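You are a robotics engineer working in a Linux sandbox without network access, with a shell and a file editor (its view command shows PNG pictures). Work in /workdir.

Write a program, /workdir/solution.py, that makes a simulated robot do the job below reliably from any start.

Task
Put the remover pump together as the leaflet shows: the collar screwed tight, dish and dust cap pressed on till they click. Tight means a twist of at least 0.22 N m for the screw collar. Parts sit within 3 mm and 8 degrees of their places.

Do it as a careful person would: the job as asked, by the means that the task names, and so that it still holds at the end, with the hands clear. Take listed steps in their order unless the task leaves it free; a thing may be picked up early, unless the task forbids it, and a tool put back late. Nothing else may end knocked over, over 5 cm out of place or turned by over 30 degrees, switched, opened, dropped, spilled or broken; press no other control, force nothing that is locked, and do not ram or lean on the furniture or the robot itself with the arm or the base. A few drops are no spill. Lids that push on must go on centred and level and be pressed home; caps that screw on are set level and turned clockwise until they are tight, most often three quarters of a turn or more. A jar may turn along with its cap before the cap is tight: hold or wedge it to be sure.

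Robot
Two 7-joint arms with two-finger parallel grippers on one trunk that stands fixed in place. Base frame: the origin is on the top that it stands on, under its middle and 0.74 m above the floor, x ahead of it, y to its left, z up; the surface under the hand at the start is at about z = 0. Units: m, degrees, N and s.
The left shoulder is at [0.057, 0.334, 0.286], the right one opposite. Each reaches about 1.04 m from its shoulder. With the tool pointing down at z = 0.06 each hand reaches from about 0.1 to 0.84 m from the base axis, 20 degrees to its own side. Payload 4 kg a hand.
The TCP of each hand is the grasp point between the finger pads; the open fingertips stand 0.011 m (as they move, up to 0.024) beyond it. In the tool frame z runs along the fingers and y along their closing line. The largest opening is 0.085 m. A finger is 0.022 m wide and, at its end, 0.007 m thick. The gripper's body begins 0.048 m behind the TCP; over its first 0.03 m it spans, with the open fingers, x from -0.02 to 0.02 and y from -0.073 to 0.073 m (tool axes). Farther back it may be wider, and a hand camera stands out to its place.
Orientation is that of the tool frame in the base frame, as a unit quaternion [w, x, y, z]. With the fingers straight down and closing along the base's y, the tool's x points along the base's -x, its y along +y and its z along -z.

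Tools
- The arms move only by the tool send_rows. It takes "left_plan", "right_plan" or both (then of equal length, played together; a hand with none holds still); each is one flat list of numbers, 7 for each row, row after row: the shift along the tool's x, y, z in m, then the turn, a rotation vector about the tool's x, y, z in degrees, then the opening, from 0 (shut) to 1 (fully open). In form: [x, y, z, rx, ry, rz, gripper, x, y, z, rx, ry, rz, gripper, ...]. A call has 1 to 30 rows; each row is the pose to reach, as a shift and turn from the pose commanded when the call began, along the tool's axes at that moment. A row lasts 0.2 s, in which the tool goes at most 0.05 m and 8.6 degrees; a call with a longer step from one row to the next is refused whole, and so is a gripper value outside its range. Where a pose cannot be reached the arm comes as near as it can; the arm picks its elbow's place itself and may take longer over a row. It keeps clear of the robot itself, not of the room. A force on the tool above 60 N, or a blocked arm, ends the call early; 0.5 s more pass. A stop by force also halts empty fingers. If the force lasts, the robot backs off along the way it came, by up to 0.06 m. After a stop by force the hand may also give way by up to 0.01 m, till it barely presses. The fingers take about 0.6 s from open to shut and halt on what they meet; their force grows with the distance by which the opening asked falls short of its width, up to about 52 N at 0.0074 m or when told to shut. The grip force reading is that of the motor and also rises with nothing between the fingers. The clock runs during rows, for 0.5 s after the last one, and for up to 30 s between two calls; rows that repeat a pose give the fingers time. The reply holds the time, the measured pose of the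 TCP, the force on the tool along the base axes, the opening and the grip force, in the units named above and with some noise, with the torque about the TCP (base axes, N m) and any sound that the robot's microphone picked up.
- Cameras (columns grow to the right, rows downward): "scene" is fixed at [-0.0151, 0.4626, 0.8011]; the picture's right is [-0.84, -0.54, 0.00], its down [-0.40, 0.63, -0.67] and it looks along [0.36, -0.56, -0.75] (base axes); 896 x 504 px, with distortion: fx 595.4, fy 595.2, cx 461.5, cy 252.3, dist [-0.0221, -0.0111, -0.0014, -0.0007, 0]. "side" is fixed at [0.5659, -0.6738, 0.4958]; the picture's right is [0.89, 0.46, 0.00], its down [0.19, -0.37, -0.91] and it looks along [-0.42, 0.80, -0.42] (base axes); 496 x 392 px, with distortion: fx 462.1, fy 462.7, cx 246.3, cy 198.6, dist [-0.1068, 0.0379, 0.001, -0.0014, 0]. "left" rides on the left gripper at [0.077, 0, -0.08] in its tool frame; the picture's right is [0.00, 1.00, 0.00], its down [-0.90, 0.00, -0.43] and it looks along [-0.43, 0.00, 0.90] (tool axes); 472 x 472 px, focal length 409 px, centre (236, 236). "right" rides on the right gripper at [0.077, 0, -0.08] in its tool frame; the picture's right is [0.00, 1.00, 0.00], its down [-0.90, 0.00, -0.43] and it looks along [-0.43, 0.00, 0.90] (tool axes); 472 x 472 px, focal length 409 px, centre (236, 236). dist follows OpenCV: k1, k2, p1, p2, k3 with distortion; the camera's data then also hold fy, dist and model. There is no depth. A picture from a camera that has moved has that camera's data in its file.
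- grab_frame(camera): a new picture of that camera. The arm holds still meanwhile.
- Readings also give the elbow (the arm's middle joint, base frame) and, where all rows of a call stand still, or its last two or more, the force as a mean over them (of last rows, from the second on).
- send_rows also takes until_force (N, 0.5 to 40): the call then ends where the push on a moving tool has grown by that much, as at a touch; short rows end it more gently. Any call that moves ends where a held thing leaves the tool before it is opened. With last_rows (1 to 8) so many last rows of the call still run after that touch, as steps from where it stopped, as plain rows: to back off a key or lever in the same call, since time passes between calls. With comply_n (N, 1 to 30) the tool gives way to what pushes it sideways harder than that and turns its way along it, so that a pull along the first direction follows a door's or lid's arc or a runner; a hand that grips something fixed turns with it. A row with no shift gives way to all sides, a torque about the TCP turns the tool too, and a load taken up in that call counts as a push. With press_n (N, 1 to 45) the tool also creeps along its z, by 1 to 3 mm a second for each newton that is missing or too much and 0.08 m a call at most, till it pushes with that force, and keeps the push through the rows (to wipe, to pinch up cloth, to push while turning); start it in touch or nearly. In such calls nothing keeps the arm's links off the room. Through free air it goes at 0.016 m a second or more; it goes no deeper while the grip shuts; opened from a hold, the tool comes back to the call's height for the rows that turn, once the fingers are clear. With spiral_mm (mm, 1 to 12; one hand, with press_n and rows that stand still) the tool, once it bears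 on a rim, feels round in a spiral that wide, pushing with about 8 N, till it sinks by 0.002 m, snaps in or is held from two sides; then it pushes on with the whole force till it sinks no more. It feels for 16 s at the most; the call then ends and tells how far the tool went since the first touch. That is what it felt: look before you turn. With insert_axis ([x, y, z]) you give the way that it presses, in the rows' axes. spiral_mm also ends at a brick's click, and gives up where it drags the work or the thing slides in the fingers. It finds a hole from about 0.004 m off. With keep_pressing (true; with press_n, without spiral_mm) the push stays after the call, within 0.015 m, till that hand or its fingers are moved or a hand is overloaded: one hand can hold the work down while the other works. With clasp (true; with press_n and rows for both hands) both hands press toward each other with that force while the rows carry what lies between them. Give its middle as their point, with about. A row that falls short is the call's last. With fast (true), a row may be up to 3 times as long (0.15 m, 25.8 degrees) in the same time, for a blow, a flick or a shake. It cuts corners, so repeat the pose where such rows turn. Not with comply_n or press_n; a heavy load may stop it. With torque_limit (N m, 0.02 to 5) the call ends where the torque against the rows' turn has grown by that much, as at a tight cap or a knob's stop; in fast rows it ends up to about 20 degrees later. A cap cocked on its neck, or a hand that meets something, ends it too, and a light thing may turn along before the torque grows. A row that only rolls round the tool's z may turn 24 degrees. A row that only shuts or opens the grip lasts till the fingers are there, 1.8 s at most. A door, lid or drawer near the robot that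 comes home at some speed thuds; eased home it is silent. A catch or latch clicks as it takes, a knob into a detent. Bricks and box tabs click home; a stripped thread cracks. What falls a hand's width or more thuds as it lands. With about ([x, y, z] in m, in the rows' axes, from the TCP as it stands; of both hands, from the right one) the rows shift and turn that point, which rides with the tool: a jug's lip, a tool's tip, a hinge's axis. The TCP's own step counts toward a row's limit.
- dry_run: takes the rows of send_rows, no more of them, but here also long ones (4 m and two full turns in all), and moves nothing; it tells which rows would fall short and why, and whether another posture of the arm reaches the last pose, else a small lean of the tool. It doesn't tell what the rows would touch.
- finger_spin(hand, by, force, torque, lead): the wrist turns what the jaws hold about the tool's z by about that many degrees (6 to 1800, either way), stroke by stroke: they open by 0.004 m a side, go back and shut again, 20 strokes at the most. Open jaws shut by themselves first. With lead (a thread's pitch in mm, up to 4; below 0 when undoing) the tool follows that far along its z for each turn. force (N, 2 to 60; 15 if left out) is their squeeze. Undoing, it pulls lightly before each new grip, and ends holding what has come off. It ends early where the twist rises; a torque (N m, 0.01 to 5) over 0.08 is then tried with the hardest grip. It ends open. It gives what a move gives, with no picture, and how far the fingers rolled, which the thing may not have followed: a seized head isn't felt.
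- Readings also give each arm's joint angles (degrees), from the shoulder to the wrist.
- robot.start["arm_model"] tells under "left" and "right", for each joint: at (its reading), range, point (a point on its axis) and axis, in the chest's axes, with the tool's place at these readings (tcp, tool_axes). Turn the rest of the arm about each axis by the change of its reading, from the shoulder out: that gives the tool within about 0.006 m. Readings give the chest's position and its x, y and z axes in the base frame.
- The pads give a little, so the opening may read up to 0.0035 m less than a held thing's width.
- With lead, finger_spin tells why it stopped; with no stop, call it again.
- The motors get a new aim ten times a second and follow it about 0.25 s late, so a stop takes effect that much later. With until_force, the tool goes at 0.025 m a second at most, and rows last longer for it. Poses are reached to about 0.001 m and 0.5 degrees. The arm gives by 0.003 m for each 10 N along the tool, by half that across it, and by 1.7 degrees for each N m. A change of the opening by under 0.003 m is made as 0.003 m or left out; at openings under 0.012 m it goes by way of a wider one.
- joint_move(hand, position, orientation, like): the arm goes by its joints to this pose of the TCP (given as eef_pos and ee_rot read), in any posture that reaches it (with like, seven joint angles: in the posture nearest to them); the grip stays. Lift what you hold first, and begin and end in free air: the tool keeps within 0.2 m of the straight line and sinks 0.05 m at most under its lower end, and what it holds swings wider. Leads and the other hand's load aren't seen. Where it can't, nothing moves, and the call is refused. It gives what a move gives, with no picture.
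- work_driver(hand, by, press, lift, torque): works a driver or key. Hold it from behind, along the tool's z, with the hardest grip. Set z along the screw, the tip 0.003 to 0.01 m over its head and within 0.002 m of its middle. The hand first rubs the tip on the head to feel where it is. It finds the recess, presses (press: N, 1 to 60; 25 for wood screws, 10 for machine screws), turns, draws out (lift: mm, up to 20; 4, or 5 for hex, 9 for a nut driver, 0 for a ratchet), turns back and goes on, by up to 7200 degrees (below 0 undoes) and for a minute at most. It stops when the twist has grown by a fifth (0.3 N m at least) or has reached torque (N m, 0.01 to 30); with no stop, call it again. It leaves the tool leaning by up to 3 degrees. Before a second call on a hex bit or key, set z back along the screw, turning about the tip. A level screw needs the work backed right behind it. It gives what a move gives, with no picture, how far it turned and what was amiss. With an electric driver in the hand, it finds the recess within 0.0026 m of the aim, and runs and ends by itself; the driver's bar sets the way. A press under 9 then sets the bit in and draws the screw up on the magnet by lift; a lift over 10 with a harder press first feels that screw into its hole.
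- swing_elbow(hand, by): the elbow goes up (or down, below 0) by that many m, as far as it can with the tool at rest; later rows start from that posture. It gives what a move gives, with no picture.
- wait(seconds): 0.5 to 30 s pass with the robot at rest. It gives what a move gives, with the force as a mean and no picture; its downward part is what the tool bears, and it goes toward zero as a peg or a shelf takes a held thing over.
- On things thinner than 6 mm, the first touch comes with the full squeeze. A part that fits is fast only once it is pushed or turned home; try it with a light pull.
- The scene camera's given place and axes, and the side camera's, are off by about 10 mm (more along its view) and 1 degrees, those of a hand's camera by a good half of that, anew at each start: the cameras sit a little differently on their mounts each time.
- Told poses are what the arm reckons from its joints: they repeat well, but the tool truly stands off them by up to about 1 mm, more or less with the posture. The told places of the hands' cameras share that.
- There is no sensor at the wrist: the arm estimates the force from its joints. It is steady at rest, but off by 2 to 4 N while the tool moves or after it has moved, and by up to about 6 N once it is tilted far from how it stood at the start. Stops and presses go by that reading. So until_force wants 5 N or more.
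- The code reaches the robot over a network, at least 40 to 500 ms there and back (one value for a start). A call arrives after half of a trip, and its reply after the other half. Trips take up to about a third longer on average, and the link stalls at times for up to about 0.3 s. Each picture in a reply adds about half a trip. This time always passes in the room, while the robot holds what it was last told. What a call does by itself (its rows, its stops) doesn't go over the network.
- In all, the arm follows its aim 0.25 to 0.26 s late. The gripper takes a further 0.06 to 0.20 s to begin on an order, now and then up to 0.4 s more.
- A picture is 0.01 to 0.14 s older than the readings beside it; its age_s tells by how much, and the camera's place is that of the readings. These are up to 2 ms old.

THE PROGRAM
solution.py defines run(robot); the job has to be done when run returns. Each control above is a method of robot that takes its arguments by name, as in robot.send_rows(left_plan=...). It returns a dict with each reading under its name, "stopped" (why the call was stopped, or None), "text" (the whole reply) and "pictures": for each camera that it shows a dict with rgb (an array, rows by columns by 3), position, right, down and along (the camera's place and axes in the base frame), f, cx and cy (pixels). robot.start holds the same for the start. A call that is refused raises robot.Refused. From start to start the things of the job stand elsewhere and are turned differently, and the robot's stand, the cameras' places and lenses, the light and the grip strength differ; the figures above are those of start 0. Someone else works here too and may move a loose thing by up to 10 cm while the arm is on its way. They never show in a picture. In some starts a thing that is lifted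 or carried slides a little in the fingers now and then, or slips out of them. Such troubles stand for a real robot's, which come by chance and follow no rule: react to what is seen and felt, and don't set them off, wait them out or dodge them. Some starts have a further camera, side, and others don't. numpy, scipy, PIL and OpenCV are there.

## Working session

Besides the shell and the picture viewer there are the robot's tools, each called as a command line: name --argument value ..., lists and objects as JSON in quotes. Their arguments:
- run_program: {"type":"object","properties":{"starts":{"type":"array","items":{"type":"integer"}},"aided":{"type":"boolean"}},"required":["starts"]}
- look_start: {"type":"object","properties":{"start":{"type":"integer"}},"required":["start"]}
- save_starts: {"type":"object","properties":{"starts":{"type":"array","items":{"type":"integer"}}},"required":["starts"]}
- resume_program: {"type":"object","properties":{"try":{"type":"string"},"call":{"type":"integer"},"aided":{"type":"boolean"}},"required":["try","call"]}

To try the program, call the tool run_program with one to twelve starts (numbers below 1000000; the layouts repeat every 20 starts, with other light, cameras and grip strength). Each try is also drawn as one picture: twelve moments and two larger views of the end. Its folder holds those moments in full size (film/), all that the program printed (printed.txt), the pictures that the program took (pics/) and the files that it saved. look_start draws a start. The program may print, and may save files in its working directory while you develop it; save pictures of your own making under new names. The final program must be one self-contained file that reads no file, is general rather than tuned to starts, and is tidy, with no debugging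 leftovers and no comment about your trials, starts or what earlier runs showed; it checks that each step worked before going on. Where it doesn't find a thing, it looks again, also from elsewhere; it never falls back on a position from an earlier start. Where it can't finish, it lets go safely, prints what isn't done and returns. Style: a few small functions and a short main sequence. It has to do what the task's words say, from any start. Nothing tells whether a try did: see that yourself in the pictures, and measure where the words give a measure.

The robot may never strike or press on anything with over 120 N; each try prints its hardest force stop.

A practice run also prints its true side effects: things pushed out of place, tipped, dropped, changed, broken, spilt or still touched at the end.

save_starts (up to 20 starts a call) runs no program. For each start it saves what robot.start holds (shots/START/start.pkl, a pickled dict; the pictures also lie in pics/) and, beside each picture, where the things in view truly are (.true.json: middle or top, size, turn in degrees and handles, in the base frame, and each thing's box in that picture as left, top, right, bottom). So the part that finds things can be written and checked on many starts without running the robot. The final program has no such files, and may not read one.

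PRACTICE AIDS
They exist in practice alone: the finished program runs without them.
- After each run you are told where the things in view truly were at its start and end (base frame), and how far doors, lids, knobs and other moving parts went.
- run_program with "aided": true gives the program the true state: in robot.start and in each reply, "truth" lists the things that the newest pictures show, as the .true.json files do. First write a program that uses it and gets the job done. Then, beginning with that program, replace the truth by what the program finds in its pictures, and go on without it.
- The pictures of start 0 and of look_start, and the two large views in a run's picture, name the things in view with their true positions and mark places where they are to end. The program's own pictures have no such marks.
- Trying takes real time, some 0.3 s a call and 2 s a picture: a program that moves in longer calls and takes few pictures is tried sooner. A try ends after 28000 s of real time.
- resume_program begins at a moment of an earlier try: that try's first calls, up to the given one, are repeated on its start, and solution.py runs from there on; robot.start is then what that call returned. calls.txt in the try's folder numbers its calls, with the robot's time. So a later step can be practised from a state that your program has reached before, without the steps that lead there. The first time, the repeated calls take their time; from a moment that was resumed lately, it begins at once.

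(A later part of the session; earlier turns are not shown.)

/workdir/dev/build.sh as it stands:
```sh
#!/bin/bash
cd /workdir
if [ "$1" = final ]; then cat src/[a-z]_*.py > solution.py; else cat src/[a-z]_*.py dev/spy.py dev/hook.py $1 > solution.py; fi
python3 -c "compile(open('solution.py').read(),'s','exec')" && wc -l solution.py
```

View /workdir/v/a.png

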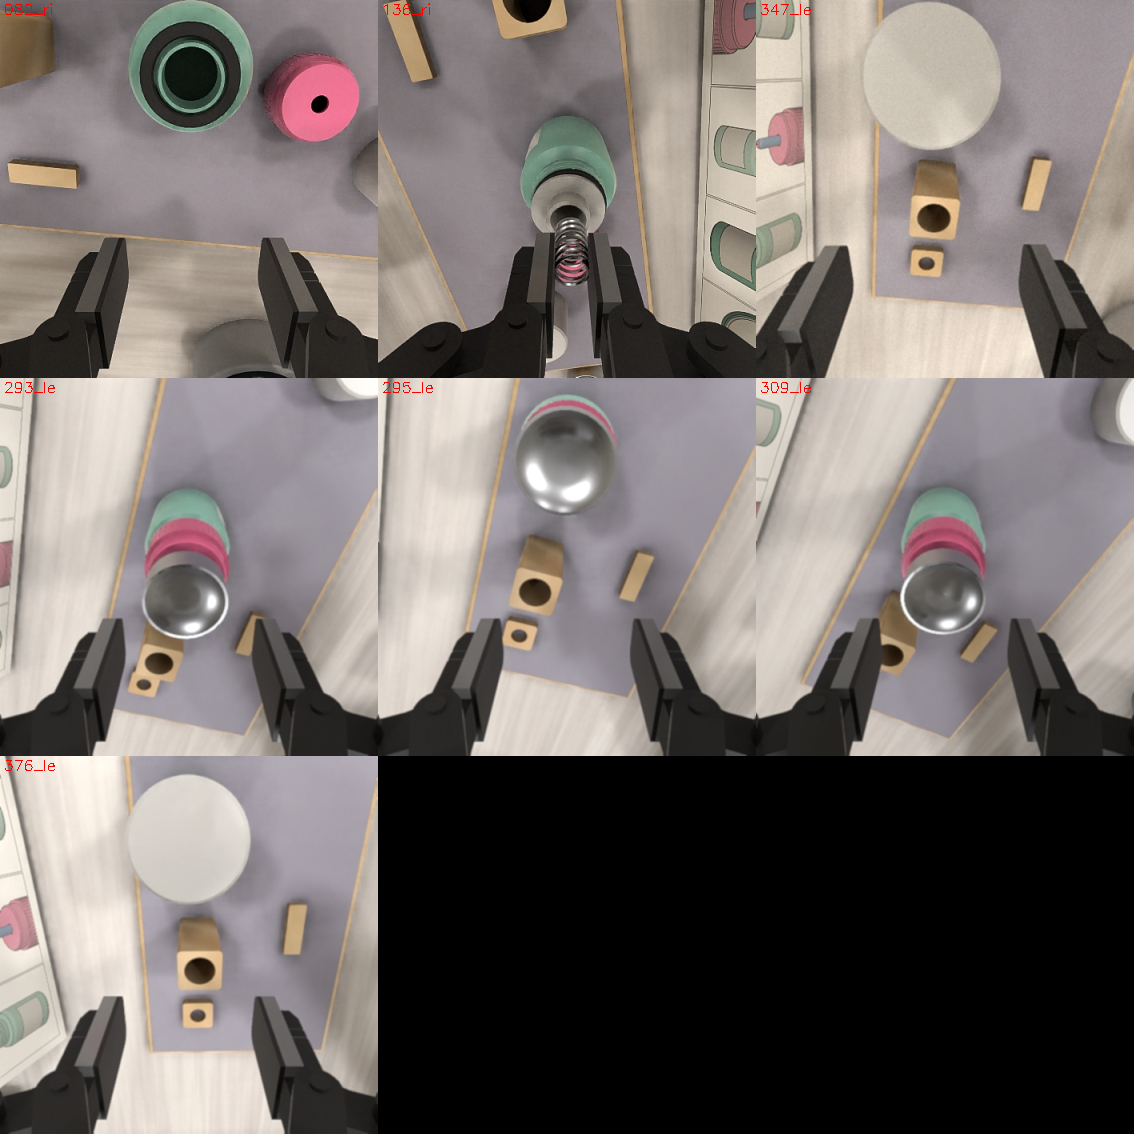

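```bash
cd /workdir && dev/build.sh
```

```text
1439 solution.py
```

run_program --starts '[330,331,332,333,334,335,336,337,338,339]'

```text
start 330: the program ran to its end; ended at 524 s after 299 calls; force stops 0; side effects: none; picture: runs/049_start330/film.png
truly, at the start (base frame, m): neck seal middle [0.211, 0.048, 0.02], turned -91.0 degrees; pump barrel middle [0.34, 0.114, 0.019], turned 94.0 degrees; coil spring middle [0.382, -0.18, 0.014], turned 11.0 degrees; pump plunger middle [0.213, 0.128, 0.026], turned -91.0 degrees; screw collar middle [0.289, -0.139, 0.025], turned -91.0 degrees; pump dish middle [0.329, -0.277, 0.015], turned -64.0 degrees; dust cap middle [0.379, -0.121, 0.02], turned -80.0 degrees; remover pump leaflet middle [0.52, -0.047, 0.133], turned -91.0 degrees; pump bottle middle [0.29, -0.044, 0.051], turned -91.0 degrees; ribbon reel middle [0.54, -0.368, 0.015], turned -1.0 degrees; small work board middle [0.25, -0.043, 0.037], turned -91.0 degrees
truly, at the end (base frame, m): neck seal middle [0.296, -0.046, 0.09], turned -99.0 degrees; pump barrel middle [0.295, -0.047, 0.06], turned -166.0 degrees; coil spring middle [0.295, -0.047, 0.08], turned 0.0 degrees; pump plunger middle [0.295, -0.046, 0.11], turned -98.0 degrees; screw collar middle [0.295, -0.046, 0.092], turned -105.0 degrees; pump dish middle [0.295, -0.046, 0.125], turned -79.0 degrees; dust cap middle [0.295, -0.046, 0.117], turned -80.0 degrees; washing tub middle [0.264, 0.512, 0.043], turned -1.0 degrees; hand towel middle [0.221, -0.937, 0.15], its own corners [[0.092, -1.152, 0.142], [0.1, -1.151, 0.148], [0.105, -1.154, 0.154], [0.098, -1.136, 0.16]], 26% lying open; ribbon reel middle [0.498, -0.497, 0.015], turned -1.0 degrees
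[299] The pump is assembled.

start 331: the program ran to its end; ended at 484 s after 275 calls; force stops 0; side effects: none; picture: runs/049_start331/film.png
truly, at the start (base frame, m): neck seal middle [0.233, 0.181, 0.02], turned -88.0 degrees; pump barrel middle [0.398, 0.291, 0.011], turned -15.0 degrees; coil spring middle [0.297, 0.16, 0.024], turned -119.0 degrees; pump plunger middle [0.344, 0.32, 0.026], turned -100.0 degrees; screw collar middle [0.382, -0.023, 0.021], turned 134.0 degrees; pump dish middle [0.234, 0.027, 0.018], turned 82.0 degrees; dust cap middle [0.292, -0.112, 0.03], turned -119.0 degrees; pump bottle middle [0.316, 0.094, 0.051], turned -88.0 degrees; remover pump leaflet middle [0.546, 0.101, 0.133], turned -88.0 degrees; ribbon reel middle [0.582, -0.218, 0.015], turned 2.0 degrees; small work board middle [0.276, 0.092, 0.037], turned -88.0 degrees; ribbon reel middle [0.546, -0.349, 0.015], turned 2.0 degrees
truly, at the end (base frame, m): neck seal middle [0.318, 0.096, 0.09], turned -97.0 degrees; pump barrel middle [0.318, 0.096, 0.06], turned 40.0 degrees; coil spring middle [0.317, 0.096, 0.08], turned -143.0 degrees; pump plunger middle [0.318, 0.095, 0.11], turned -110.0 degrees; screw collar middle [0.318, 0.095, 0.092], turned 116.0 degrees; pump dish middle [0.318, 0.095, 0.125], turned 85.0 degrees; dust cap middle [0.318, 0.095, 0.117], turned -120.0 degrees; hand towel middle [0.291, -0.802, 0.15], its own corners [[0.172, -1.023, 0.142], [0.18, -1.022, 0.148], [0.185, -1.024, 0.154], [0.177, -1.006, 0.16]], 26% lying open; purple shorts middle [0.242, 0.64, 0.038], its own corners (two of the hem, then the upper outer ends) [[0.233, 0.594, 0.005], [0.364, 0.608, 0.005], [0.358, 0.712, 0.01], [0.209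, 0.733, 0.006]], the middle of its top edge [0.317, 0.663, 0.005], 18% lying open; washing tub middle [0.263, 0.647, 0.043], turned 2.0 degrees; wrapping paper pack middle [0.552, 0.532, 0.016], turned -85.0 degrees
[275] The pump is assembled.

start 332: the program ran to its end; ended at 610 s after 303 calls; force stops 0; side effects: none; picture: runs/049_start332/film.png
truly, at the start (base frame, m): neck seal middle [0.246, 0.009, 0.02], turned -96.0 degrees; pump barrel middle [0.377, -0.006, 0.016], turned 106.0 degrees; coil spring middle [0.291, 0.054, 0.024], turned 152.0 degrees; pump plunger middle [0.261, 0.16, 0.016], turned -170.0 degrees; screw collar middle [0.325, -0.166, 0.025], turned 83.0 degrees; pump dish middle [0.242, -0.06, 0.018], turned -167.0 degrees; dust cap middle [0.385, -0.21, 0.02], turned -15.0 degrees; remover pump leaflet middle [0.545, -0.123, 0.133], turned -96.0 degrees; pump bottle middle [0.316, -0.089, 0.051], turned -96.0 degrees; small work board middle [0.276, -0.085, 0.037], turned -96.0 degrees; ribbon reel middle [0.533, -0.436, 0.015], turned -6.0 degrees
truly, at the end (base frame, m): neck seal middle [0.324, -0.093, 0.09], turned -111.0 degrees; pump barrel middle [0.323, -0.093, 0.06], turned 164.0 degrees; coil spring middle [0.324, -0.093, 0.08], turned 130.0 degrees; pump plunger middle [0.323, -0.093, 0.11], turned 170.0 degrees; screw collar middle [0.323, -0.093, 0.092], turned 63.0 degrees; pump dish middle [0.323, -0.093, 0.125], turned -165.0 degrees; dust cap middle [0.323, -0.093, 0.117], turned -17.0 degrees; purple shorts middle [0.322, 0.462, 0.038], its own corners (two of the hem, then the upper outer ends) [[0.306, 0.418, 0.005], [0.437, 0.413, 0.005], [0.447, 0.516, 0.01], [0.303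, 0.558, 0.006]], the middle of its top edge [0.4, 0.474, 0.005], 18% lying open; washing tub middle [0.343, 0.466, 0.043], turned -6.0 degrees; hand towel middle [0.16, -0.972, 0.15], its own corners [[0.01, -1.173, 0.142], [0.019, -1.173, 0.148], [0.023, -1.176, 0.154], [0.018, -1.157, 0.16]], 26% lying open; ribbon reel middle [0.533, -0.436, 0.015], turned -6.0 degrees
[303] The pump is assembled.

start 333: the program ran to its end; ended at 661 s after 347 calls; force stops 0; side effects: none; picture: runs/049_start333/film.png
truly, at the start (base frame, m): neck seal middle [0.183, 0.057, 0.02], turned -96.0 degrees; pump barrel middle [0.289, 0.026, 0.019], turned -59.0 degrees; coil spring middle [0.202, -0.026, 0.024], turned 18.0 degrees; pump plunger middle [0.21, 0.221, 0.016], turned -134.0 degrees; screw collar middle [0.299, -0.132, 0.024], turned 151.0 degrees; pump dish middle [0.225, -0.3, 0.008], turned -2.0 degrees; dust cap middle [0.207, -0.164, 0.03], turned -162.0 degrees; remover pump leaflet middle [0.462, -0.06, 0.133], turned -101.0 degrees; ribbon reel middle [0.475, -0.385, 0.015], turned -6.0 degrees; ribbon reel middle [0.423, -0.51, 0.015], turned -6.0 degrees; pump bottle middle [0.254, -0.04, 0.051], turned -96.0 degrees; wrapping paper pack middle [0.546, 0.362, 0.016], turned -93.0 degrees
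truly, at the end (base frame, m): neck seal middle [0.253, -0.036, 0.09], turned -103.0 degrees; pump barrel middle [0.253, -0.035, 0.06], turned -83.0 degrees; coil spring middle [0.253, -0.035, 0.08], turned -15.0 degrees; pump plunger middle [0.254, -0.035, 0.11], turned -171.0 degrees; screw collar middle [0.254, -0.036, 0.092], turned 135.0 degrees; pump dish middle [0.254, -0.035, 0.125], turned 6.0 degrees; dust cap middle [0.254, -0.036, 0.117], turned -164.0 degrees; purple shorts middle [0.254, 0.511, 0.038], its own corners (two of the hem, then the upper outer ends) [[0.239, 0.467, 0.005], [0.37, 0.463, 0.005], [0.378, 0.567, 0.01], [0.234, 0.607, 0.006]], the middle of its top edge [0.331, 0.524, 0.005], 18% lying open; washing tub middle [0.275, 0.515, 0.043], turned -6.0 degrees; ribbon reel middle [0.423, -0.51, 0.015], turned -6.0 degrees; hand towel middle [0.109, -0.925, 0.15], its own corners [[-0.038, -1.128, 0.142], [-0.03, -1.128, 0.148], [-0.025, -1.131, 0.154], [-0.031, -1.112, 0.16]], 26% lying open; ribbon reel middle [0.475, -0.385, 0.015], turned -6.0 degrees
[74] Trouble with the barrel: it lay awkwardly, and was moved clear
[95] Trouble with the barrel: it lay awkwardly, and was moved clear
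[121] Trouble with the barrel: the fingers missed it
[347] The pump is assembled.

start 334: the program ran to its end; ended at 481 s after 276 calls; force stops 0; side effects: none; picture: runs/049_start334/film.png
truly, at the start (base frame, m): neck seal middle [0.241, 0.093, 0.02], turned -91.0 degrees; pump barrel middle [0.406, 0.161, 0.011], turned 12.0 degrees; coil spring middle [0.369, 0.205, 0.024], turned 166.0 degrees; pump plunger middle [0.278, 0.269, 0.016], turned 33.0 degrees; screw collar middle [0.397, -0.003, 0.015], turned 102.0 degrees; pump dish middle [0.302, -0.224, 0.018], turned 166.0 degrees; dust cap middle [0.347, -0.159, 0.03], turned -170.0 degrees; remover pump leaflet middle [0.549, -0.004, 0.133], turned -91.0 degrees; pump bottle middle [0.319, 0.001, 0.051], turned -91.0 degrees; small work board middle [0.279, 0.002, 0.037], turned -91.0 degrees; wrapping paper pack middle [0.579, 0.425, 0.016], turned -88.0 degrees; ribbon reel middle [0.567, -0.325, 0.015], turned -1.0 degrees
truly, at the end (base frame, m): neck seal middle [0.325, 0.007, 0.09], turned -97.0 degrees; pump barrel middle [0.326, 0.006, 0.06], turned 28.0 degrees; coil spring middle [0.326, 0.007, 0.08], turned 160.0 degrees; pump plunger middle [0.325, 0.006, 0.11], turned 29.0 degrees; screw collar middle [0.325, 0.006, 0.092], turned 88.0 degrees; pump dish middle [0.325, 0.006, 0.125], turned 171.0 degrees; dust cap middle [0.325, 0.006, 0.117], turned -170.0 degrees; purple shorts middle [0.276, 0.551, 0.038], its own corners (two of the hem, then the upper outer ends) [[0.264, 0.506, 0.005], [0.395, 0.512, 0.005], [0.396, 0.616, 0.01], [0.248, 0.645, 0.006]], the middle of its top edge [0.352, 0.569, 0.005], 18% lying open; washing tub middle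 [0.297, 0.557, 0.043], turned -1.0 degrees; hand towel middle [0.243, -0.892, 0.15], its own corners [[0.112, -1.106, 0.142], [0.121, -1.105, 0.148], [0.125, -1.108, 0.154], [0.118, -1.09, 0.16]], 26% lying open; ribbon reel middle [0.524, -0.454, 0.015], turned -1.0 degrees
[276] The pump is assembled.

start 335: the program ran to its end; ended at 502 s after 275 calls; force stops 0; side effects: none; picture: runs/049_start335/film.png
truly, at the start (base frame, m): neck seal middle [0.284, 0.163, 0.02], turned -92.0 degrees; pump barrel middle [0.418, 0.241, 0.015], turned 123.0 degrees; coil spring middle [0.326, -0.027, 0.024], turned 59.0 degrees; pump plunger middle [0.346, 0.296, 0.026], turned -108.0 degrees; screw collar middle [0.434, 0.034, 0.015], turned 35.0 degrees; pump dish middle [0.351, -0.191, 0.008], turned 111.0 degrees; dust cap middle [0.289, -0.13, 0.03], turned 4.0 degrees; remover pump leaflet middle [0.59, 0.064, 0.133], turned -92.0 degrees; pump bottle middle [0.361, 0.071, 0.051], turned -92.0 degrees; ribbon reel middle [0.605, -0.257, 0.015], turned -2.0 degrees; small work board middle [0.321, 0.072, 0.037], turned -92.0 degrees; ribbon reel middle [0.561, -0.386, 0.015], turned -2.0 degrees
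truly, at the end (base frame, m): neck seal middle [0.369, 0.071, 0.09], turned -98.0 degrees; pump barrel middle [0.369, 0.071, 0.06], turned -6.0 degrees; coil spring middle [0.37, 0.071, 0.08], turned 61.0 degrees; pump plunger middle [0.37, 0.07, 0.11], turned -108.0 degrees; screw collar middle [0.369, 0.071, 0.092], turned 20.0 degrees; pump dish middle [0.37, 0.07, 0.125], turned 119.0 degrees; dust cap middle [0.369, 0.071, 0.117], turned 4.0 degrees; hand towel middle [0.277, -0.821, 0.15], its own corners [[0.144, -1.034, 0.142], [0.152, -1.033, 0.148], [0.157, -1.036, 0.154], [0.15, -1.018, 0.16]], 26% lying open; purple shorts middle [0.323, 0.621, 0.038], its own corners (two of the hem, then the upper outer ends) [[0.31, 0.576, 0.005], [0.441, 0.581, 0.005], [0.443, 0.685, 0.01], [0.296, 0.715, 0.006]], the middle of its top edge [0.399, 0.639, 0.005], 18% lying open; washing tub middle [0.343, 0.627, 0.043], turned -2.0 degrees
[275] The pump is assembled.

start 336: the program ran to its end; ended at 484 s after 287 calls; force stops 1, the hardest at 78 N; side effects: none; picture: runs/049_start336/film.png
truly, at the start (base frame, m): neck seal middle [0.251, 0.131, 0.02], turned -88.0 degrees; pump barrel middle [0.387, -0.142, 0.019], turned -31.0 degrees; coil spring middle [0.283, 0.008, 0.024], turned 13.0 degrees; pump plunger middle [0.279, 0.307, 0.016], turned -84.0 degrees; screw collar middle [0.396, -0.022, 0.022], turned 111.0 degrees; pump dish middle [0.256, -0.049, 0.018], turned -88.0 degrees; dust cap middle [0.297, -0.177, 0.03], turned 95.0 degrees; remover pump leaflet middle [0.554, 0.106, 0.133], turned -86.0 degrees; pump bottle middle [0.334, 0.044, 0.051], turned -88.0 degrees; ribbon reel middle [0.602, -0.265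, 0.015], turned 2.0 degrees; wrapping paper pack middle [0.567, 0.484, 0.016], turned -85.0 degrees; small work board middle [0.294, 0.043, 0.037], turned -88.0 degrees; ribbon reel middle [0.567, -0.397, 0.015], turned 2.0 degrees
truly, at the end (base frame, m): neck seal middle [0.338, 0.051, 0.09], turned -97.0 degrees; pump barrel middle [0.338, 0.052, 0.06], turned -142.0 degrees; coil spring middle [0.337, 0.052, 0.08], turned 7.0 degrees; pump plunger middle [0.338, 0.052, 0.11], turned -91.0 degrees; screw collar middle [0.337, 0.052, 0.092], turned 98.0 degrees; pump dish middle [0.338, 0.052, 0.126], turned -84.0 degrees; dust cap middle [0.337, 0.052, 0.117], turned 96.0 degrees; hand towel middle [0.315, -0.852, 0.15], its own corners [[0.198, -1.073, 0.142], [0.206, -1.072, 0.148], [0.211, -1.075, 0.154], [0.203, -1.057, 0.16]], 26% lying open; purple shorts middle [0.257, 0.59, 0.038], its own corners (two of the hem, then the upper outer ends) [[0.248, 0.544, 0.005], [0.378, 0.559, 0.005], [0.372, 0.663, 0.01], [0.223, 0.682, 0.006]], the middle of its top edge [0.331, 0.614, 0.005], 18% lying open; washing tub middle [0.277, 0.597, 0.043], turned 2.0 degrees; wrapping paper pack middle [0.567, 0.484, 0.016], turned -85.0 degrees
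[287] The pump is assembled.

start 337: the program ran to its end; ended at 772 s after 368 calls; force stops 0; side effects: none; picture: runs/049_start337/film.png
truly, at the start (base frame, m): neck seal middle [0.188, 0.067, 0.02], turned -95.0 degrees; pump barrel middle [0.341, 0.001, 0.011], turned 148.0 degrees; coil spring middle [0.335, 0.094, 0.007], turned -99.0 degrees; pump plunger middle [0.275, 0.237, 0.006], turned 37.0 degrees; screw collar middle [0.288, -0.115, 0.025], turned -30.0 degrees; pump dish middle [0.165, -0.296, 0.008], turned 81.0 degrees; dust cap middle [0.262, -0.199, 0.03], turned 37.0 degrees; remover pump leaflet middle [0.49, -0.048, 0.133], turned -95.0 degrees; pump bottle middle [0.261, -0.03, 0.051], turned -95.0 degrees; ribbon reel middle [0.489, -0.369, 0.015], turned -5.0 degrees; small work board middle [0.221, -0.026, 0.037], turned -95.0 degrees; ribbon reel middle [0.439, -0.495, 0.015], turned -5.0 degrees
truly, at the end (base frame, m): neck seal middle [0.264, -0.036, 0.09], turned -102.0 degrees; pump barrel middle [0.264, -0.035, 0.06], turned -50.0 degrees; coil spring middle [0.264, -0.035, 0.08], turned 28.0 degrees; pump plunger middle [0.264, -0.035, 0.11], turned -90.0 degrees; screw collar middle [0.264, -0.036, 0.092], turned -43.0 degrees; dust cap middle [0.264, -0.036, 0.117], turned 34.0 degrees; purple shorts middle [0.249, 0.522, 0.038], its own corners (two of the hem, then the upper outer ends) [[0.235, 0.477, 0.005], [0.366, 0.476, 0.005], [0.372, 0.58, 0.01], [0.227, 0.617, 0.006]], the middle of its top edge [0.326, 0.536, 0.005], 18% lying open; washing tub middle [0.27, 0.527, 0.043], turned -5.0 degrees; ribbon reel middle [0.439, -0.495, 0.015], turned -5.0 degrees; hand towel middle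 [0.134, -0.917, 0.15], its own corners [[-0.009, -1.123, 0.142], [0.0, -1.122, 0.148], [0.004, -1.126, 0.154], [-0.002, -1.107, 0.16]], 26% lying open
[41] Trouble with the seal: it slipped out of the fingers
[368] The pump is assembled.

start 338: the program ran to its end; ended at 468 s after 286 calls; force stops 0; side effects: none; picture: runs/049_start338/film.png
truly, at the start (base frame, m): neck seal middle [0.32, 0.154, 0.02], turned -96.0 degrees; pump barrel middle [0.477, -0.026, 0.011], turned -4.0 degrees; coil spring middle [0.384, -0.092, 0.024], turned 68.0 degrees; pump plunger middle [0.457, 0.276, 0.026], turned -93.0 degrees; screw collar middle [0.387, -0.025, 0.025], turned 41.0 degrees; pump dish middle [0.3, -0.025, 0.018], turned -96.0 degrees; dust cap middle [0.317, -0.142, 0.03], turned -50.0 degrees; pump bottle middle [0.39, 0.057, 0.051], turned -96.0 degrees; remover pump leaflet middle [0.619, 0.033, 0.133], turned -96.0 degrees; small work board middle [0.351, 0.061, 0.037], turned -96.0 degrees; ribbon reel middle [0.612, -0.288, 0.015], turned -6.0 degrees; ribbon reel middle [0.559, -0.413, 0.015], turned -6.0 degrees
truly, at the end (base frame, m): neck seal middle [0.398, 0.059, 0.09], turned -94.0 degrees; pump barrel middle [0.397, 0.059, 0.06], turned -159.0 degrees; coil spring middle [0.397, 0.06, 0.08], turned 43.0 degrees; pump plunger middle [0.398, 0.059, 0.11], turned -101.0 degrees; screw collar middle [0.398, 0.059, 0.092], turned 24.0 degrees; pump dish middle [0.398, 0.059, 0.125], turned -97.0 degrees; dust cap middle [0.398, 0.059, 0.117], turned -50.0 degrees; hand towel middle [0.245, -0.828, 0.15], its own corners [[0.097, -1.03, 0.142], [0.106, -1.03, 0.148], [0.11, -1.034, 0.154], [0.105, -1.015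, 0.16]], 26% lying open; purple shorts middle [0.391, 0.608, 0.038], its own corners (two of the hem, then the upper outer ends) [[0.376, 0.564, 0.005], [0.507, 0.56, 0.005], [0.515, 0.664, 0.01], [0.371, 0.704, 0.006]], the middle of its top edge [0.468, 0.621, 0.005], 18% lying open; washing tub middle [0.412, 0.612, 0.043], turned -6.0 degrees
[286] The pump is assembled.

start 339: the program ran to its end; ended at 599 s after 301 calls; force stops 0; side effects: none; picture: runs/049_start339/film.png
truly, at the start (base frame, m): neck seal middle [0.228, 0.158, 0.02], turned -85.0 degrees; pump barrel middle [0.342, 0.27, 0.02], turned 66.0 degrees; coil spring middle [0.399, 0.036, 0.014], turned 47.0 degrees; pump plunger middle [0.229, 0.203, 0.026], turned 44.0 degrees; screw collar middle [0.315, -0.138, 0.025], turned 106.0 degrees; pump dish middle [0.25, 0.065, 0.018], turned 176.0 degrees; dust cap middle [0.403, -0.063, 0.02], turned -41.0 degrees; remover pump leaflet middle [0.544, 0.098, 0.133], turned -85.0 degrees; ribbon reel middle [0.6, -0.218, 0.015], turned 5.0 degrees; pump bottle middle [0.316, 0.076, 0.051], turned -85.0 degrees; ribbon reel middle [0.572, -0.352, 0.015], turned 5.0 degrees; wrapping paper pack middle [0.524, 0.528, 0.016], turned -82.0 degrees; small work board middle [0.276, 0.072, 0.037], turned -85.0 degrees
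truly, at the end (base frame, m): neck seal middle [0.322, 0.075, 0.09], turned -88.0 degrees; pump barrel middle [0.321, 0.075, 0.06], turned -49.0 degrees; coil spring middle [0.321, 0.076, 0.08], turned 37.0 degrees; pump plunger middle [0.321, 0.075, 0.11], turned 37.0 degrees; screw collar middle [0.321, 0.075, 0.092], turned 93.0 degrees; pump dish middle [0.321, 0.075, 0.125], turned 175.0 degrees; dust cap middle [0.321, 0.075, 0.117], turned -39.0 degrees; hand towel middle [0.345, -0.82, 0.15], its own corners [[0.24, -1.047, 0.142], [0.248, -1.045, 0.148], [0.253, -1.048, 0.154], [0.244, -1.03, 0.16]], 26% lying open; purple shorts middle [0.209, 0.617, 0.038], its own corners (two of the hem, then the upper outer ends) [[0.202, 0.571, 0.005], [0.332, 0.592, 0.005], [0.32, 0.696, 0.01], [0.17, 0.708, 0.006]], the middle of its top edge [0.282, 0.645, 0.005], 18% lying open; washing tub middle [0.229, 0.625, 0.043], turned 5.0 degrees; wrapping paper pack middle [0.524, 0.528, 0.016], turned -82.0 degrees
[301] The pump is assembled.
```

```bash
cd /workdir && ls runs | tail -15 && for d in runs/049_start*; do echo == $d; grep -n -i -E "torque_limit|click|snap" $d/trace.txt | cut -c1-260 | tail -8; done
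```

```text
048_start325
048_start326
048_start327
048_start328
048_start329
049_start330
049_start331
049_start332
049_start333
049_start334
049_start335
049_start336
049_start337
049_start338
049_start339
== runs/049_start330
305:223 l t=409.1 p=[293.1 -44.9 120.0] F=[-3.8 1.2 44.4] M=[0.09 -0.16 0.02] w=42.0/50.2 {'press_n': 44 'torque_limit': 0.45}  q=[103 57 84 105 -60 76 24]
306:224 l t=411.2 p=[293.6 -45.2 119.8] F=[-1.7 3.7 44.2] M=[-0.06 0.1 -0.05] w=42.0/49.4 {'press_n': 44 'torque_limit': 0.45}  q=[102 52 77 105 -55 70 51]
307:225 l t=413.2 p=[294.0 -45.1 119.6] F=[-0.6 1.9 42.4] M=[-0.11 0.27 0.01] w=42.0/50.3 {'press_n': 44 'torque_limit': 0.45}  q=[99 47 70 105 -50 64 77]
308:226 l t=415.2 p=[294.9 -45.7 119.4] F=[2.1 3.0 43.4] M=[0.11 0.47 0.06] w=41.5/49.6 {'press_n': 44 'torque_limit': 0.45}  q=[95 43 61 104 -44 60 101]
309:227 l t=416.7 p=[294.8 -46.1 119.6] F=[-0.2 0.5 1.7] M=[-0.15 -0.06 0.07] w=41.5/49.5 {'press_n': 44 'torque_limit': 0.45} ['stopped in row 5 (left hand): the torque grew by the amount asked; the commanded pose is now the measured one'] q=[93 41 57 104 -41
311:229 l t=420.0 p=[295.4 -46.8 119.4] F=[-1.0 -0.5 2.1] M=[-0.1 -0.01 0.28] w=41.5/50.6 {'press_n': 44 'torque_limit': 0.45} ['stopped in row 2 (left hand): the torque grew by the amount asked; the commanded pose is now the measured one'] q=[92 40 55 104 -40
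363:267 r t=478.8 p=[296.1 -47.6 155.1] F=[-4.2 -3.1 24.2] M=[0.11 -0.37 0.1] w=30.7/3.7 {'press_n': 25} ['heard: snap'] q=[42 20 -9 114 4 45 -24]
395:290 r t=511.8 p=[295.9 -47.1 138.9] F=[-2.4 -3.7 21.3] M=[0.06 -0.37 0.18] w=48.0/39.9 {'press_n': 24} ['heard: snap'] q=[34 22 -19 115 10 43 -6]
== runs/049_start331
300:215 l t=390.8 p=[317.2 96.8 120.1] F=[0.4 1.7 42.3] M=[0.05 0.1 0.18] w=40.8/45.1 {'press_n': 44 'torque_limit': 0.45}  q=[90 36 71 122 -45 53 49]
301:216 l t=392.9 p=[317.2 96.5 120.1] F=[-1.4 2.4 41.2] M=[-0.14 0.25 0.22] w=40.8/44.8 {'press_n': 44 'torque_limit': 0.45}  q=[86 31 62 122 -39 48 72]
302:217 l t=395.0 p=[317.5 96.5 119.8] F=[0.0 1.1 44.9] M=[0.11 0.57 0.05] w=40.8/44.3 {'press_n': 44 'torque_limit': 0.45}  q=[79 27 51 122 -32 44 95]
303:218 l t=397.5 p=[317.7 96.5 119.6] F=[0.2 -0.1 42.0] M=[0.31 0.62 0.32] w=40.8/44.9 {'press_n': 44 'torque_limit': 0.45}  q=[73 24 41 122 -25 41 116]
304:219 l t=398.6 p=[317.6 96.4 119.8] F=[1.3 1.1 2.1] M=[-0.03 0.26 0.34] w=40.8/44.9 {'press_n': 44 'torque_limit': 0.45} ['stopped in row 3 (left hand): the torque grew by the amount asked; the commanded pose is now the measured one'] q=[71 24 39 121 -23 41
306:221 l t=402.1 p=[318.0 95.8 119.5] F=[1.1 -0.4 3.1] M=[-0.06 0.18 0.17] w=40.8/45.0 {'press_n': 44 'torque_limit': 0.45} ['stopped in row 2 (left hand): the torque grew by the amount asked; the commanded pose is now the measured one'] q=[70 24 37 121 -23 4
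335:241 l t=430.5 p=[317.7 95.1 140.0] F=[0.4 0.3 22.0] M=[0.12 0.17 0.24] w=38.9/34.2 {'press_n': 24} ['heard: snap'] q=[71 21 39 120 -20 44 119]
366:263 l t=465.1 p=[318.1 95.1 140.4] F=[1.0 -0.8 22.7] M=[0.28 0.38 0.18] w=47.3/31.3 {'press_n': 24} ['heard: snap'] q=[72 21 39 120 -20 43 113]
== runs/049_start332
301:219 l t=462.2 p=[318.2 -88.1 120.5] F=[-1.9 1.3 42.6] M=[0.58 0.26 -0.03] w=40.9/41.1 {'press_n': 44 'torque_limit': 0.45}  q=[98 58 78 94 -58 77 -12]
302:220 l t=464.4 p=[318.4 -88.0 120.2] F=[-3.6 3.0 44.5] M=[0.17 -0.05 0.01] w=40.9/41.4 {'press_n': 44 'torque_limit': 0.45}  q=[97 53 72 95 -54 72 14]
303:221 l t=466.8 p=[319.2 -88.1 119.8] F=[-4.0 3.0 43.2] M=[0.17 -0.17 0.04] w=40.9/41.0 {'press_n': 44 'torque_limit': 0.45}  q=[94 49 64 95 -48 67 40]
304:222 l t=468.6 p=[319.6 -89.1 120.0] F=[-0.5 0.6 4.9] M=[0.32 0.07 0.0] w=40.9/41.1 {'press_n': 44 'torque_limit': 0.45} ['stopped in row 5 (left hand): the torque grew by the amount asked; the commanded pose is now the measured one'] q=[92 47 60 95 -45 64 
306:224 l t=472.4 p=[320.9 -89.8 119.8] F=[-0.8 -1.4 4.9] M=[0.4 -0.07 -0.15] w=40.9/40.0 {'press_n': 44 'torque_limit': 0.45} ['stopped in row 2 (left hand): the torque grew by the amount asked; the commanded pose is now the measured one'] q=[92 46 58 95 -44 
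357:261 l t=532.8 p=[322.7 -92.2 155.7] F=[-5.7 5.5 45.1] M=[0.27 -0.25 -0.21] w=28.7/7.4 {'press_n': 45} ['heard: snap'] q=[78 35 32 90 -21 59 140]
399:294 r t=595.6 p=[322.1 -91.8 136.3] F=[-1.9 -2.4 25.0] M=[0.01 0.61 -0.08] w=47.3/42.8 {'press_n': 24} ['heard: snap'] q=[21 22 -26 118 15 41 -18]
== runs/049_start333
408:285 r t=560.6 p=[252.3 -35.3 120.1] F=[-2.0 -0.1 41.8] M=[-0.3 -0.53 0.0] w=40.7/43.8 {'press_n': 44 'torque_limit': 0.45}  q=[8 67 -96 118 67 84 58]
409:286 r t=562.6 p=[252.1 -34.9 119.7] F=[-0.5 -1.5 43.7] M=[-0.2 -0.2 -0.1] w=40.7/43.8 {'press_n': 44 'torque_limit': 0.45}  q=[8 62 -91 118 65 78 31]
410:287 r t=564.5 p=[252.3 -34.6 119.4] F=[0.5 -1.1 42.0] M=[-0.03 0.11 -0.04] w=40.7/43.7 {'press_n': 44 'torque_limit': 0.45}  q=[8 56 -86 118 62 71 5]
411:288 r t=566.5 p=[252.9 -34.2 119.5] F=[-0.4 0.1 43.6] M=[-0.25 -0.21 0.13] w=40.7/43.8 {'press_n': 44 'torque_limit': 0.45}  q=[8 51 -80 118 58 65 -19]
412:289 r t=567.8 p=[253.2 -34.6 119.8] F=[-2.7 1.0 1.8] M=[-0.21 -0.53 -0.11] w=40.7/43.4 {'press_n': 44 'torque_limit': 0.45} ['stopped in row 4 (right hand): the torque grew by the amount asked; the commanded pose is now the measured one'] q=[8 49 -78 118 5
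414:291 r t=571.1 p=[252.9 -34.2 119.7] F=[0.1 1.2 2.3] M=[-0.23 0.04 -0.13] w=40.7/44.0 {'press_n': 44 'torque_limit': 0.45} ['stopped in row 2 (right hand): the torque grew by the amount asked; the commanded pose is now the measured one'] q=[8 49 -77 118 56 
448:316 l t=615.6 p=[253.9 -36.3 136.7] F=[-0.9 0.7 15.1] M=[-0.28 0.1 -0.01] w=38.4/26.5 {'press_n': 24} ['heard: snap'] q=[27 26 -43 119 33 31 -23]
479:338 l t=648.2 p=[253.6 -35.9 139.8] F=[-0.8 3.0 24.4] M=[-0.21 0.25 0.21] w=47.1/26.4 {'press_n': 24} ['heard: snap'] q=[33 33 -42 106 28 51 -25]
== runs/049_start334
294:214 r t=383.1 p=[323.9 5.7 119.8] F=[-0.7 -4.3 42.1] M=[-0.04 0.34 0.05] w=41.9/43.9 {'press_n': 44 'torque_limit': 0.45}  q=[8 65 -88 105 67 82 69]
295:215 r t=385.4 p=[324.2 6.0 119.4] F=[-0.8 -3.3 42.5] M=[-0.37 0.17 0.24] w=41.9/43.8 {'press_n': 44 'torque_limit': 0.45}  q=[8 61 -83 104 64 77 42]
296:216 r t=387.4 p=[324.3 6.3 119.3] F=[-2.1 -6.9 45.3] M=[0.21 0.0 0.19] w=41.9/43.7 {'press_n': 44 'torque_limit': 0.45}  q=[9 57 -78 104 59 72 16]
297:217 r t=388.6 p=[324.5 6.3 119.5] F=[-0.1 -3.5 2.3] M=[0.6 0.13 0.24] w=41.9/43.6 {'press_n': 44 'torque_limit': 0.45} ['stopped in row 3 (right hand): the torque grew by the amount asked; the commanded pose is now the measured one'] q=[9 55 -76 104 58 70 
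299:219 r t=391.8 p=[324.6 6.5 119.7] F=[-0.3 -3.4 1.9] M=[0.46 -0.09 0.22] w=41.9/44.0 {'press_n': 44 'torque_limit': 0.45} ['stopped in row 2 (right hand): the torque grew by the amount asked; the commanded pose is now the measured one'] q=[9 55 -75 104 57 7
333:244 l t=435.5 p=[324.7 4.5 141.3] F=[-1.9 3.0 24.2] M=[0.03 0.02 -0.02] w=38.4/41.3 {'press_n': 24} ['heard: snap'] q=[37 27 -17 106 9 46 23]
365:267 l t=468.5 p=[324.7 5.8 141.0] F=[-2.9 2.2 23.7] M=[0.05 -0.1 0.01] w=48.0/42.9 {'press_n': 24} ['heard: snap'] q=[38 27 -17 105 10 47 17]
== runs/049_start335
298:216 l t=408.0 p=[367.3 72.0 120.1] F=[-3.5 -2.9 42.4] M=[0.46 0.22 -0.13] w=41.3/49.3 {'press_n': 44 'torque_limit': 0.45}  q=[88 63 95 113 -64 84 4]
299:217 l t=410.1 p=[367.4 72.0 119.9] F=[-2.2 -1.4 45.0] M=[0.33 0.25 -0.18] w=41.3/48.8 {'press_n': 44 'torque_limit': 0.45}  q=[88 58 90 113 -61 78 31]
300:218 l t=412.9 p=[368.1 71.7 119.5] F=[-1.6 -0.9 45.1] M=[0.19 0.3 -0.11] w=41.3/48.7 {'press_n': 44 'torque_limit': 0.45}  q=[88 53 84 113 -57 72 58]
301:219 l t=414.9 p=[367.9 71.8 119.8] F=[-0.8 -1.2 2.2] M=[0.16 0.11 0.01] w=41.3/48.7 {'press_n': 44 'torque_limit': 0.45} ['stopped in row 6 (left hand): the torque grew by the amount asked; the commanded pose is now the measured one'] q=[87 49 79 112 -54 6
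303:221 l t=418.3 p=[368.8 71.6 119.9] F=[0.0 -2.0 1.4] M=[0.23 0.11 -0.06] w=41.3/48.9 {'press_n': 44 'torque_limit': 0.45} ['stopped in row 2 (left hand): the torque grew by the amount asked; the commanded pose is now the measured one'] q=[86 48 78 113 -54 6
332:241 l t=449.1 p=[369.6 71.6 139.6] F=[-0.3 0.5 21.3] M=[-0.27 0.08 -0.05] w=38.2/29.2 {'press_n': 24} ['heard: snap'] q=[86 44 77 111 -49 66 86]
363:263 l t=483.6 p=[369.3 70.6 140.3] F=[-0.9 -2.1 24.5] M=[0.34 0.13 -0.15] w=47.2/29.5 {'press_n': 24} ['heard: snap'] q=[87 44 77 111 -49 66 83]
== runs/049_start336
289:209 r t=368.3 p=[336.8 50.7 119.7] F=[0.9 -4.0 43.2] M=[-0.17 0.13 0.01] w=40.7/38.6 {'press_n': 44 'torque_limit': 0.45}  q=[14 62 -80 96 63 78 77]
290:210 r t=370.3 p=[336.6 50.8 119.7] F=[0.6 -2.1 42.3] M=[-0.3 0.19 0.0] w=40.7/39.0 {'press_n': 44 'torque_limit': 0.45}  q=[15 58 -74 96 59 73 50]
291:211 r t=372.2 p=[336.7 51.2 119.5] F=[1.4 -4.6 43.9] M=[-0.07 0.63 -0.04] w=40.7/38.7 {'press_n': 44 'torque_limit': 0.45}  q=[17 54 -68 96 54 69 24]
292:212 r t=373.5 p=[336.9 50.7 119.7] F=[2.4 -0.9 2.0] M=[-0.04 0.34 -0.03] w=40.7/38.3 {'press_n': 44 'torque_limit': 0.45} ['stopped in row 4 (right hand): the torque grew by the amount asked; the commanded pose is now the measured one'] q=[17 52 -66 95 52 
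294:214 r t=376.8 p=[336.9 51.1 119.7] F=[1.9 -0.8 1.2] M=[0.03 0.42 0.11] w=40.7/38.5 {'press_n': 44 'torque_limit': 0.45} ['stopped in row 2 (right hand): the torque grew by the amount asked; the commanded pose is now the measured one'] q=[18 52 -65 95 51 67
341:249 r t=422.0 p=[334.7 50.5 153.9] F=[1.3 -1.3 6.8] M=[-0.05 0.29 -0.04] w=30.7/0.0 {'press_n': 45} ['heard: snap' 'stops so far: 1 the hardest at 78 N' 'stopped in row 9 (right hand): the force on the tool passed its limit at 78 N (the readings are from a
379:278 l t=471.1 p=[337.8 51.3 140.8] F=[0.1 2.9 24.2] M=[-0.05 -0.06 0.04] w=47.7/37.7 {'press_n': 24} ['heard: snap' 'stops so far: 1 the hardest at 78 N'] q=[12 31 -45 110 29 50 -48]
== runs/049_start337
389:278 l t=607.4 p=[263.5 -33.5 119.8] F=[-0.9 3.4 44.5] M=[-0.12 0.02 0.01] w=41.7/46.8 {'press_n': 44 'torque_limit': 0.45}  q=[95 35 52 109 -36 52 35]
390:279 l t=609.9 p=[263.4 -33.7 119.5] F=[-1.5 2.2 43.7] M=[0.05 -0.01 0.03] w=41.7/46.9 {'press_n': 44 'torque_limit': 0.45}  q=[89 32 42 109 -30 48 59]
391:280 l t=612.2 p=[263.1 -33.9 119.2] F=[-1.9 2.5 44.6] M=[0.23 0.26 0.05] w=41.7/46.9 {'press_n': 44 'torque_limit': 0.45}  q=[83 30 32 109 -23 46 82]
392:281 l t=614.5 p=[263.1 -34.1 118.8] F=[-2.5 2.9 44.1] M=[0.42 0.1 0.0] w=41.7/46.9 {'press_n': 44 'torque_limit': 0.45}  q=[76 29 22 108 -16 45 105]
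393:282 l t=616.8 p=[262.9 -33.9 119.0] F=[-1.7 1.6 1.4] M=[-0.16 -0.24 0.05] w=41.7/46.8 {'press_n': 44 'torque_limit': 0.45} ['stopped in row 6 (left hand): the torque grew by the amount asked; the commanded pose is now the measured one'] q=[72 28 16 108 -11
395:284 l t=620.8 p=[263.4 -34.9 119.0] F=[-1.5 1.4 1.4] M=[-0.03 -0.18 -0.02] w=41.7/46.7 {'press_n': 44 'torque_limit': 0.45} ['stopped in row 2 (left hand): the torque grew by the amount asked; the commanded pose is now the measured one'] q=[71 28 14 108 -1
454:331 r t=696.3 p=[264.0 -34.0 155.7] F=[-2.6 -4.1 45.3] M=[-0.2 0.23 0.01] w=28.8/6.4 {'press_n': 45} ['heard: snap'] q=[41 19 -17 115 8 45 -63]
491:359 l t=754.9 p=[264.6 -35.0 137.2] F=[-0.9 2.0 20.9] M=[0.06 -0.35 0.02] w=47.7/36.1 {'press_n': 24} ['heard: snap'] q=[32 33 -41 106 29 50 -63]
== runs/049_start338
289:209 l t=360.9 p=[395.8 60.0 120.0] F=[-3.4 0.1 44.7] M=[0.04 0.0 0.14] w=40.7/41.8 {'press_n': 44 'torque_limit': 0.45}  q=[85 57 84 107 -59 76 -3]
290:210 l t=362.8 p=[396.1 59.9 120.0] F=[-3.5 0.5 43.3] M=[0.1 0.07 0.03] w=40.7/42.2 {'press_n': 44 'torque_limit': 0.45}  q=[83 52 78 107 -55 70 22]
291:211 l t=364.8 p=[396.2 59.6 119.7] F=[-2.2 0.2 45.0] M=[-0.21 0.28 0.19] w=40.7/41.7 {'press_n': 44 'torque_limit': 0.45}  q=[81 47 71 107 -51 64 48]
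292:212 l t=366.7 p=[396.5 59.5 119.6] F=[-1.5 0.0 42.5] M=[-0.08 0.25 0.03] w=40.7/42.9 {'press_n': 44 'torque_limit': 0.45}  q=[78 42 63 107 -45 59 73]
293:213 l t=368.1 p=[396.1 59.3 119.5] F=[-1.8 -0.4 2.7] M=[-0.01 0.1 0.21] w=40.7/41.6 {'press_n': 44 'torque_limit': 0.45} ['stopped in row 4 (left hand): the torque grew by the amount asked; the commanded pose is now the measured one'] q=[76 40 59 107 -42 5
295:215 l t=371.3 p=[396.5 59.2 119.6] F=[-1.4 2.1 4.4] M=[-0.36 0.1 0.09] w=40.7/41.8 {'press_n': 44 'torque_limit': 0.45} ['stopped in row 2 (left hand): the torque grew by the amount asked; the commanded pose is now the measured one'] q=[75 39 58 107 -41 56
345:251 l t=415.0 p=[397.9 58.1 155.6] F=[-2.1 1.7 25.5] M=[0.02 0.32 0.12] w=28.0/3.5 {'press_n': 25} ['heard: snap'] q=[75 35 56 103 -34 59 85]
377:274 l t=448.8 p=[397.4 58.3 141.1] F=[-4.9 0.8 22.7] M=[0.11 0.04 0.2] w=48.0/41.4 {'press_n': 24} ['heard: snap'] q=[73 35 52 105 -33 56 89]
== runs/049_start339
287:209 l t=443.8 p=[318.0 77.6 119.9] F=[-2.1 0.2 43.3] M=[0.07 0.13 0.01] w=42.0/41.2 {'press_n': 44 'torque_limit': 0.45}  q=[96 56 92 120 -59 75 5]
288:210 l t=446.0 p=[318.1 77.4 119.7] F=[-2.7 0.9 45.8] M=[-0.07 -0.11 -0.03] w=42.0/40.3 {'press_n': 44 'torque_limit': 0.45}  q=[96 50 86 120 -56 68 31]
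289:211 l t=448.3 p=[318.4 77.4 119.4] F=[-3.0 1.8 44.0] M=[-0.17 0.0 0.0] w=42.0/41.0 {'press_n': 44 'torque_limit': 0.45}  q=[94 44 79 120 -52 61 56]
290:212 l t=450.5 p=[319.0 77.4 119.1] F=[-4.0 2.4 43.0] M=[-0.11 -0.27 -0.05] w=42.0/40.6 {'press_n': 44 'torque_limit': 0.45}  q=[91 38 71 120 -46 55 80]
291:213 l t=452.1 p=[318.9 77.2 119.4] F=[-1.5 0.2 1.8] M=[-0.11 -0.07 -0.04] w=42.0/40.9 {'press_n': 44 'torque_limit': 0.45} ['stopped in row 4 (left hand): the torque grew by the amount asked; the commanded pose is now the measured one'] q=[90 36 68 120 -44
293:215 l t=456.0 p=[319.6 77.1 119.5] F=[-0.8 -1.8 3.2] M=[0.04 -0.08 -0.02] w=42.0/40.7 {'press_n': 44 'torque_limit': 0.45} ['stopped in row 2 (left hand): the torque grew by the amount asked; the commanded pose is now the measured one'] q=[89 35 66 120 -44
344:252 l t=515.5 p=[321.8 75.1 155.5] F=[-6.0 2.9 53.3] M=[-0.11 0.17 -0.12] w=24.9/18.2 {'press_n': 45} ['heard: snap'] q=[82 24 51 116 -25 49 134]
393:289 l t=576.2 p=[320.9 74.7 158.8] F=[-2.9 1.2 26.4] M=[0.21 0.18 -0.05] w=37.5/9.7 {'press_n': 25} ['heard: snap'] q=[81 23 50 115 -23 50 131]
```

```bash
cd /workdir && cat dev/build.sh && ls -la src keep | head -50 && wc keep/solution_048.py
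```

```text
#!/bin/bash
cd /workdir
if [ "$1" = final ]; then cat src/[a-z]_*.py > solution.py; else cat src/[a-z]_*.py dev/spy.py dev/hook.py $1 > solution.py; fi
python3 -c "compile(open('solution.py').read(),'s','exec')" && wc -l solution.py
keep:
total 212
drwxr-xr-x  5 agent agent  4096 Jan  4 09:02 .
drwxr-xr-x 10 agent agent  4096 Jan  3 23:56 ..
-rw-r--r--  1 agent agent 60611 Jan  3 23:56 solution_032.py
-rw-r--r--  1 agent agent 62244 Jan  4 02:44 solution_037.py
-rw-r--r--  1 agent agent 66388 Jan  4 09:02 solution_048.py
drwxr-xr-x  2 agent agent  4096 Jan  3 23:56 src_032
drwxr-xr-x  2 agent agent  4096 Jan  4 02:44 src_037
drwxr-xr-x  2 agent agent  4096 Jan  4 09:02 src_048

src:
total 88
drwxr-xr-x  2 agent agent  4096 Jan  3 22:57 .
drwxr-xr-x 10 agent agent  4096 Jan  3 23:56 ..
-rw-r--r--  1 agent agent  2270 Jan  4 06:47 a_geometry.py
-rw-r--r--  1 agent agent  6950 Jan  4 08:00 b_shapes.py
-rw-r--r--  1 agent agent  9313 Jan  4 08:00 c_fit.py
-rw-r--r--  1 agent agent  5830 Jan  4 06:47 d_search.py
-rw-r--r--  1 agent agent  6767 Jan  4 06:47 e_hand.py
-rw-r--r--  1 agent agent 13434 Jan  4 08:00 f_scene.py
-rw-r--r--  1 agent agent 18506 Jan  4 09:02 g_steps.py
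-rw-r--r--  1 agent agent  3318 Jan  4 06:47 z_main.py
 1325  8344 66388 keep/solution_048.py
```

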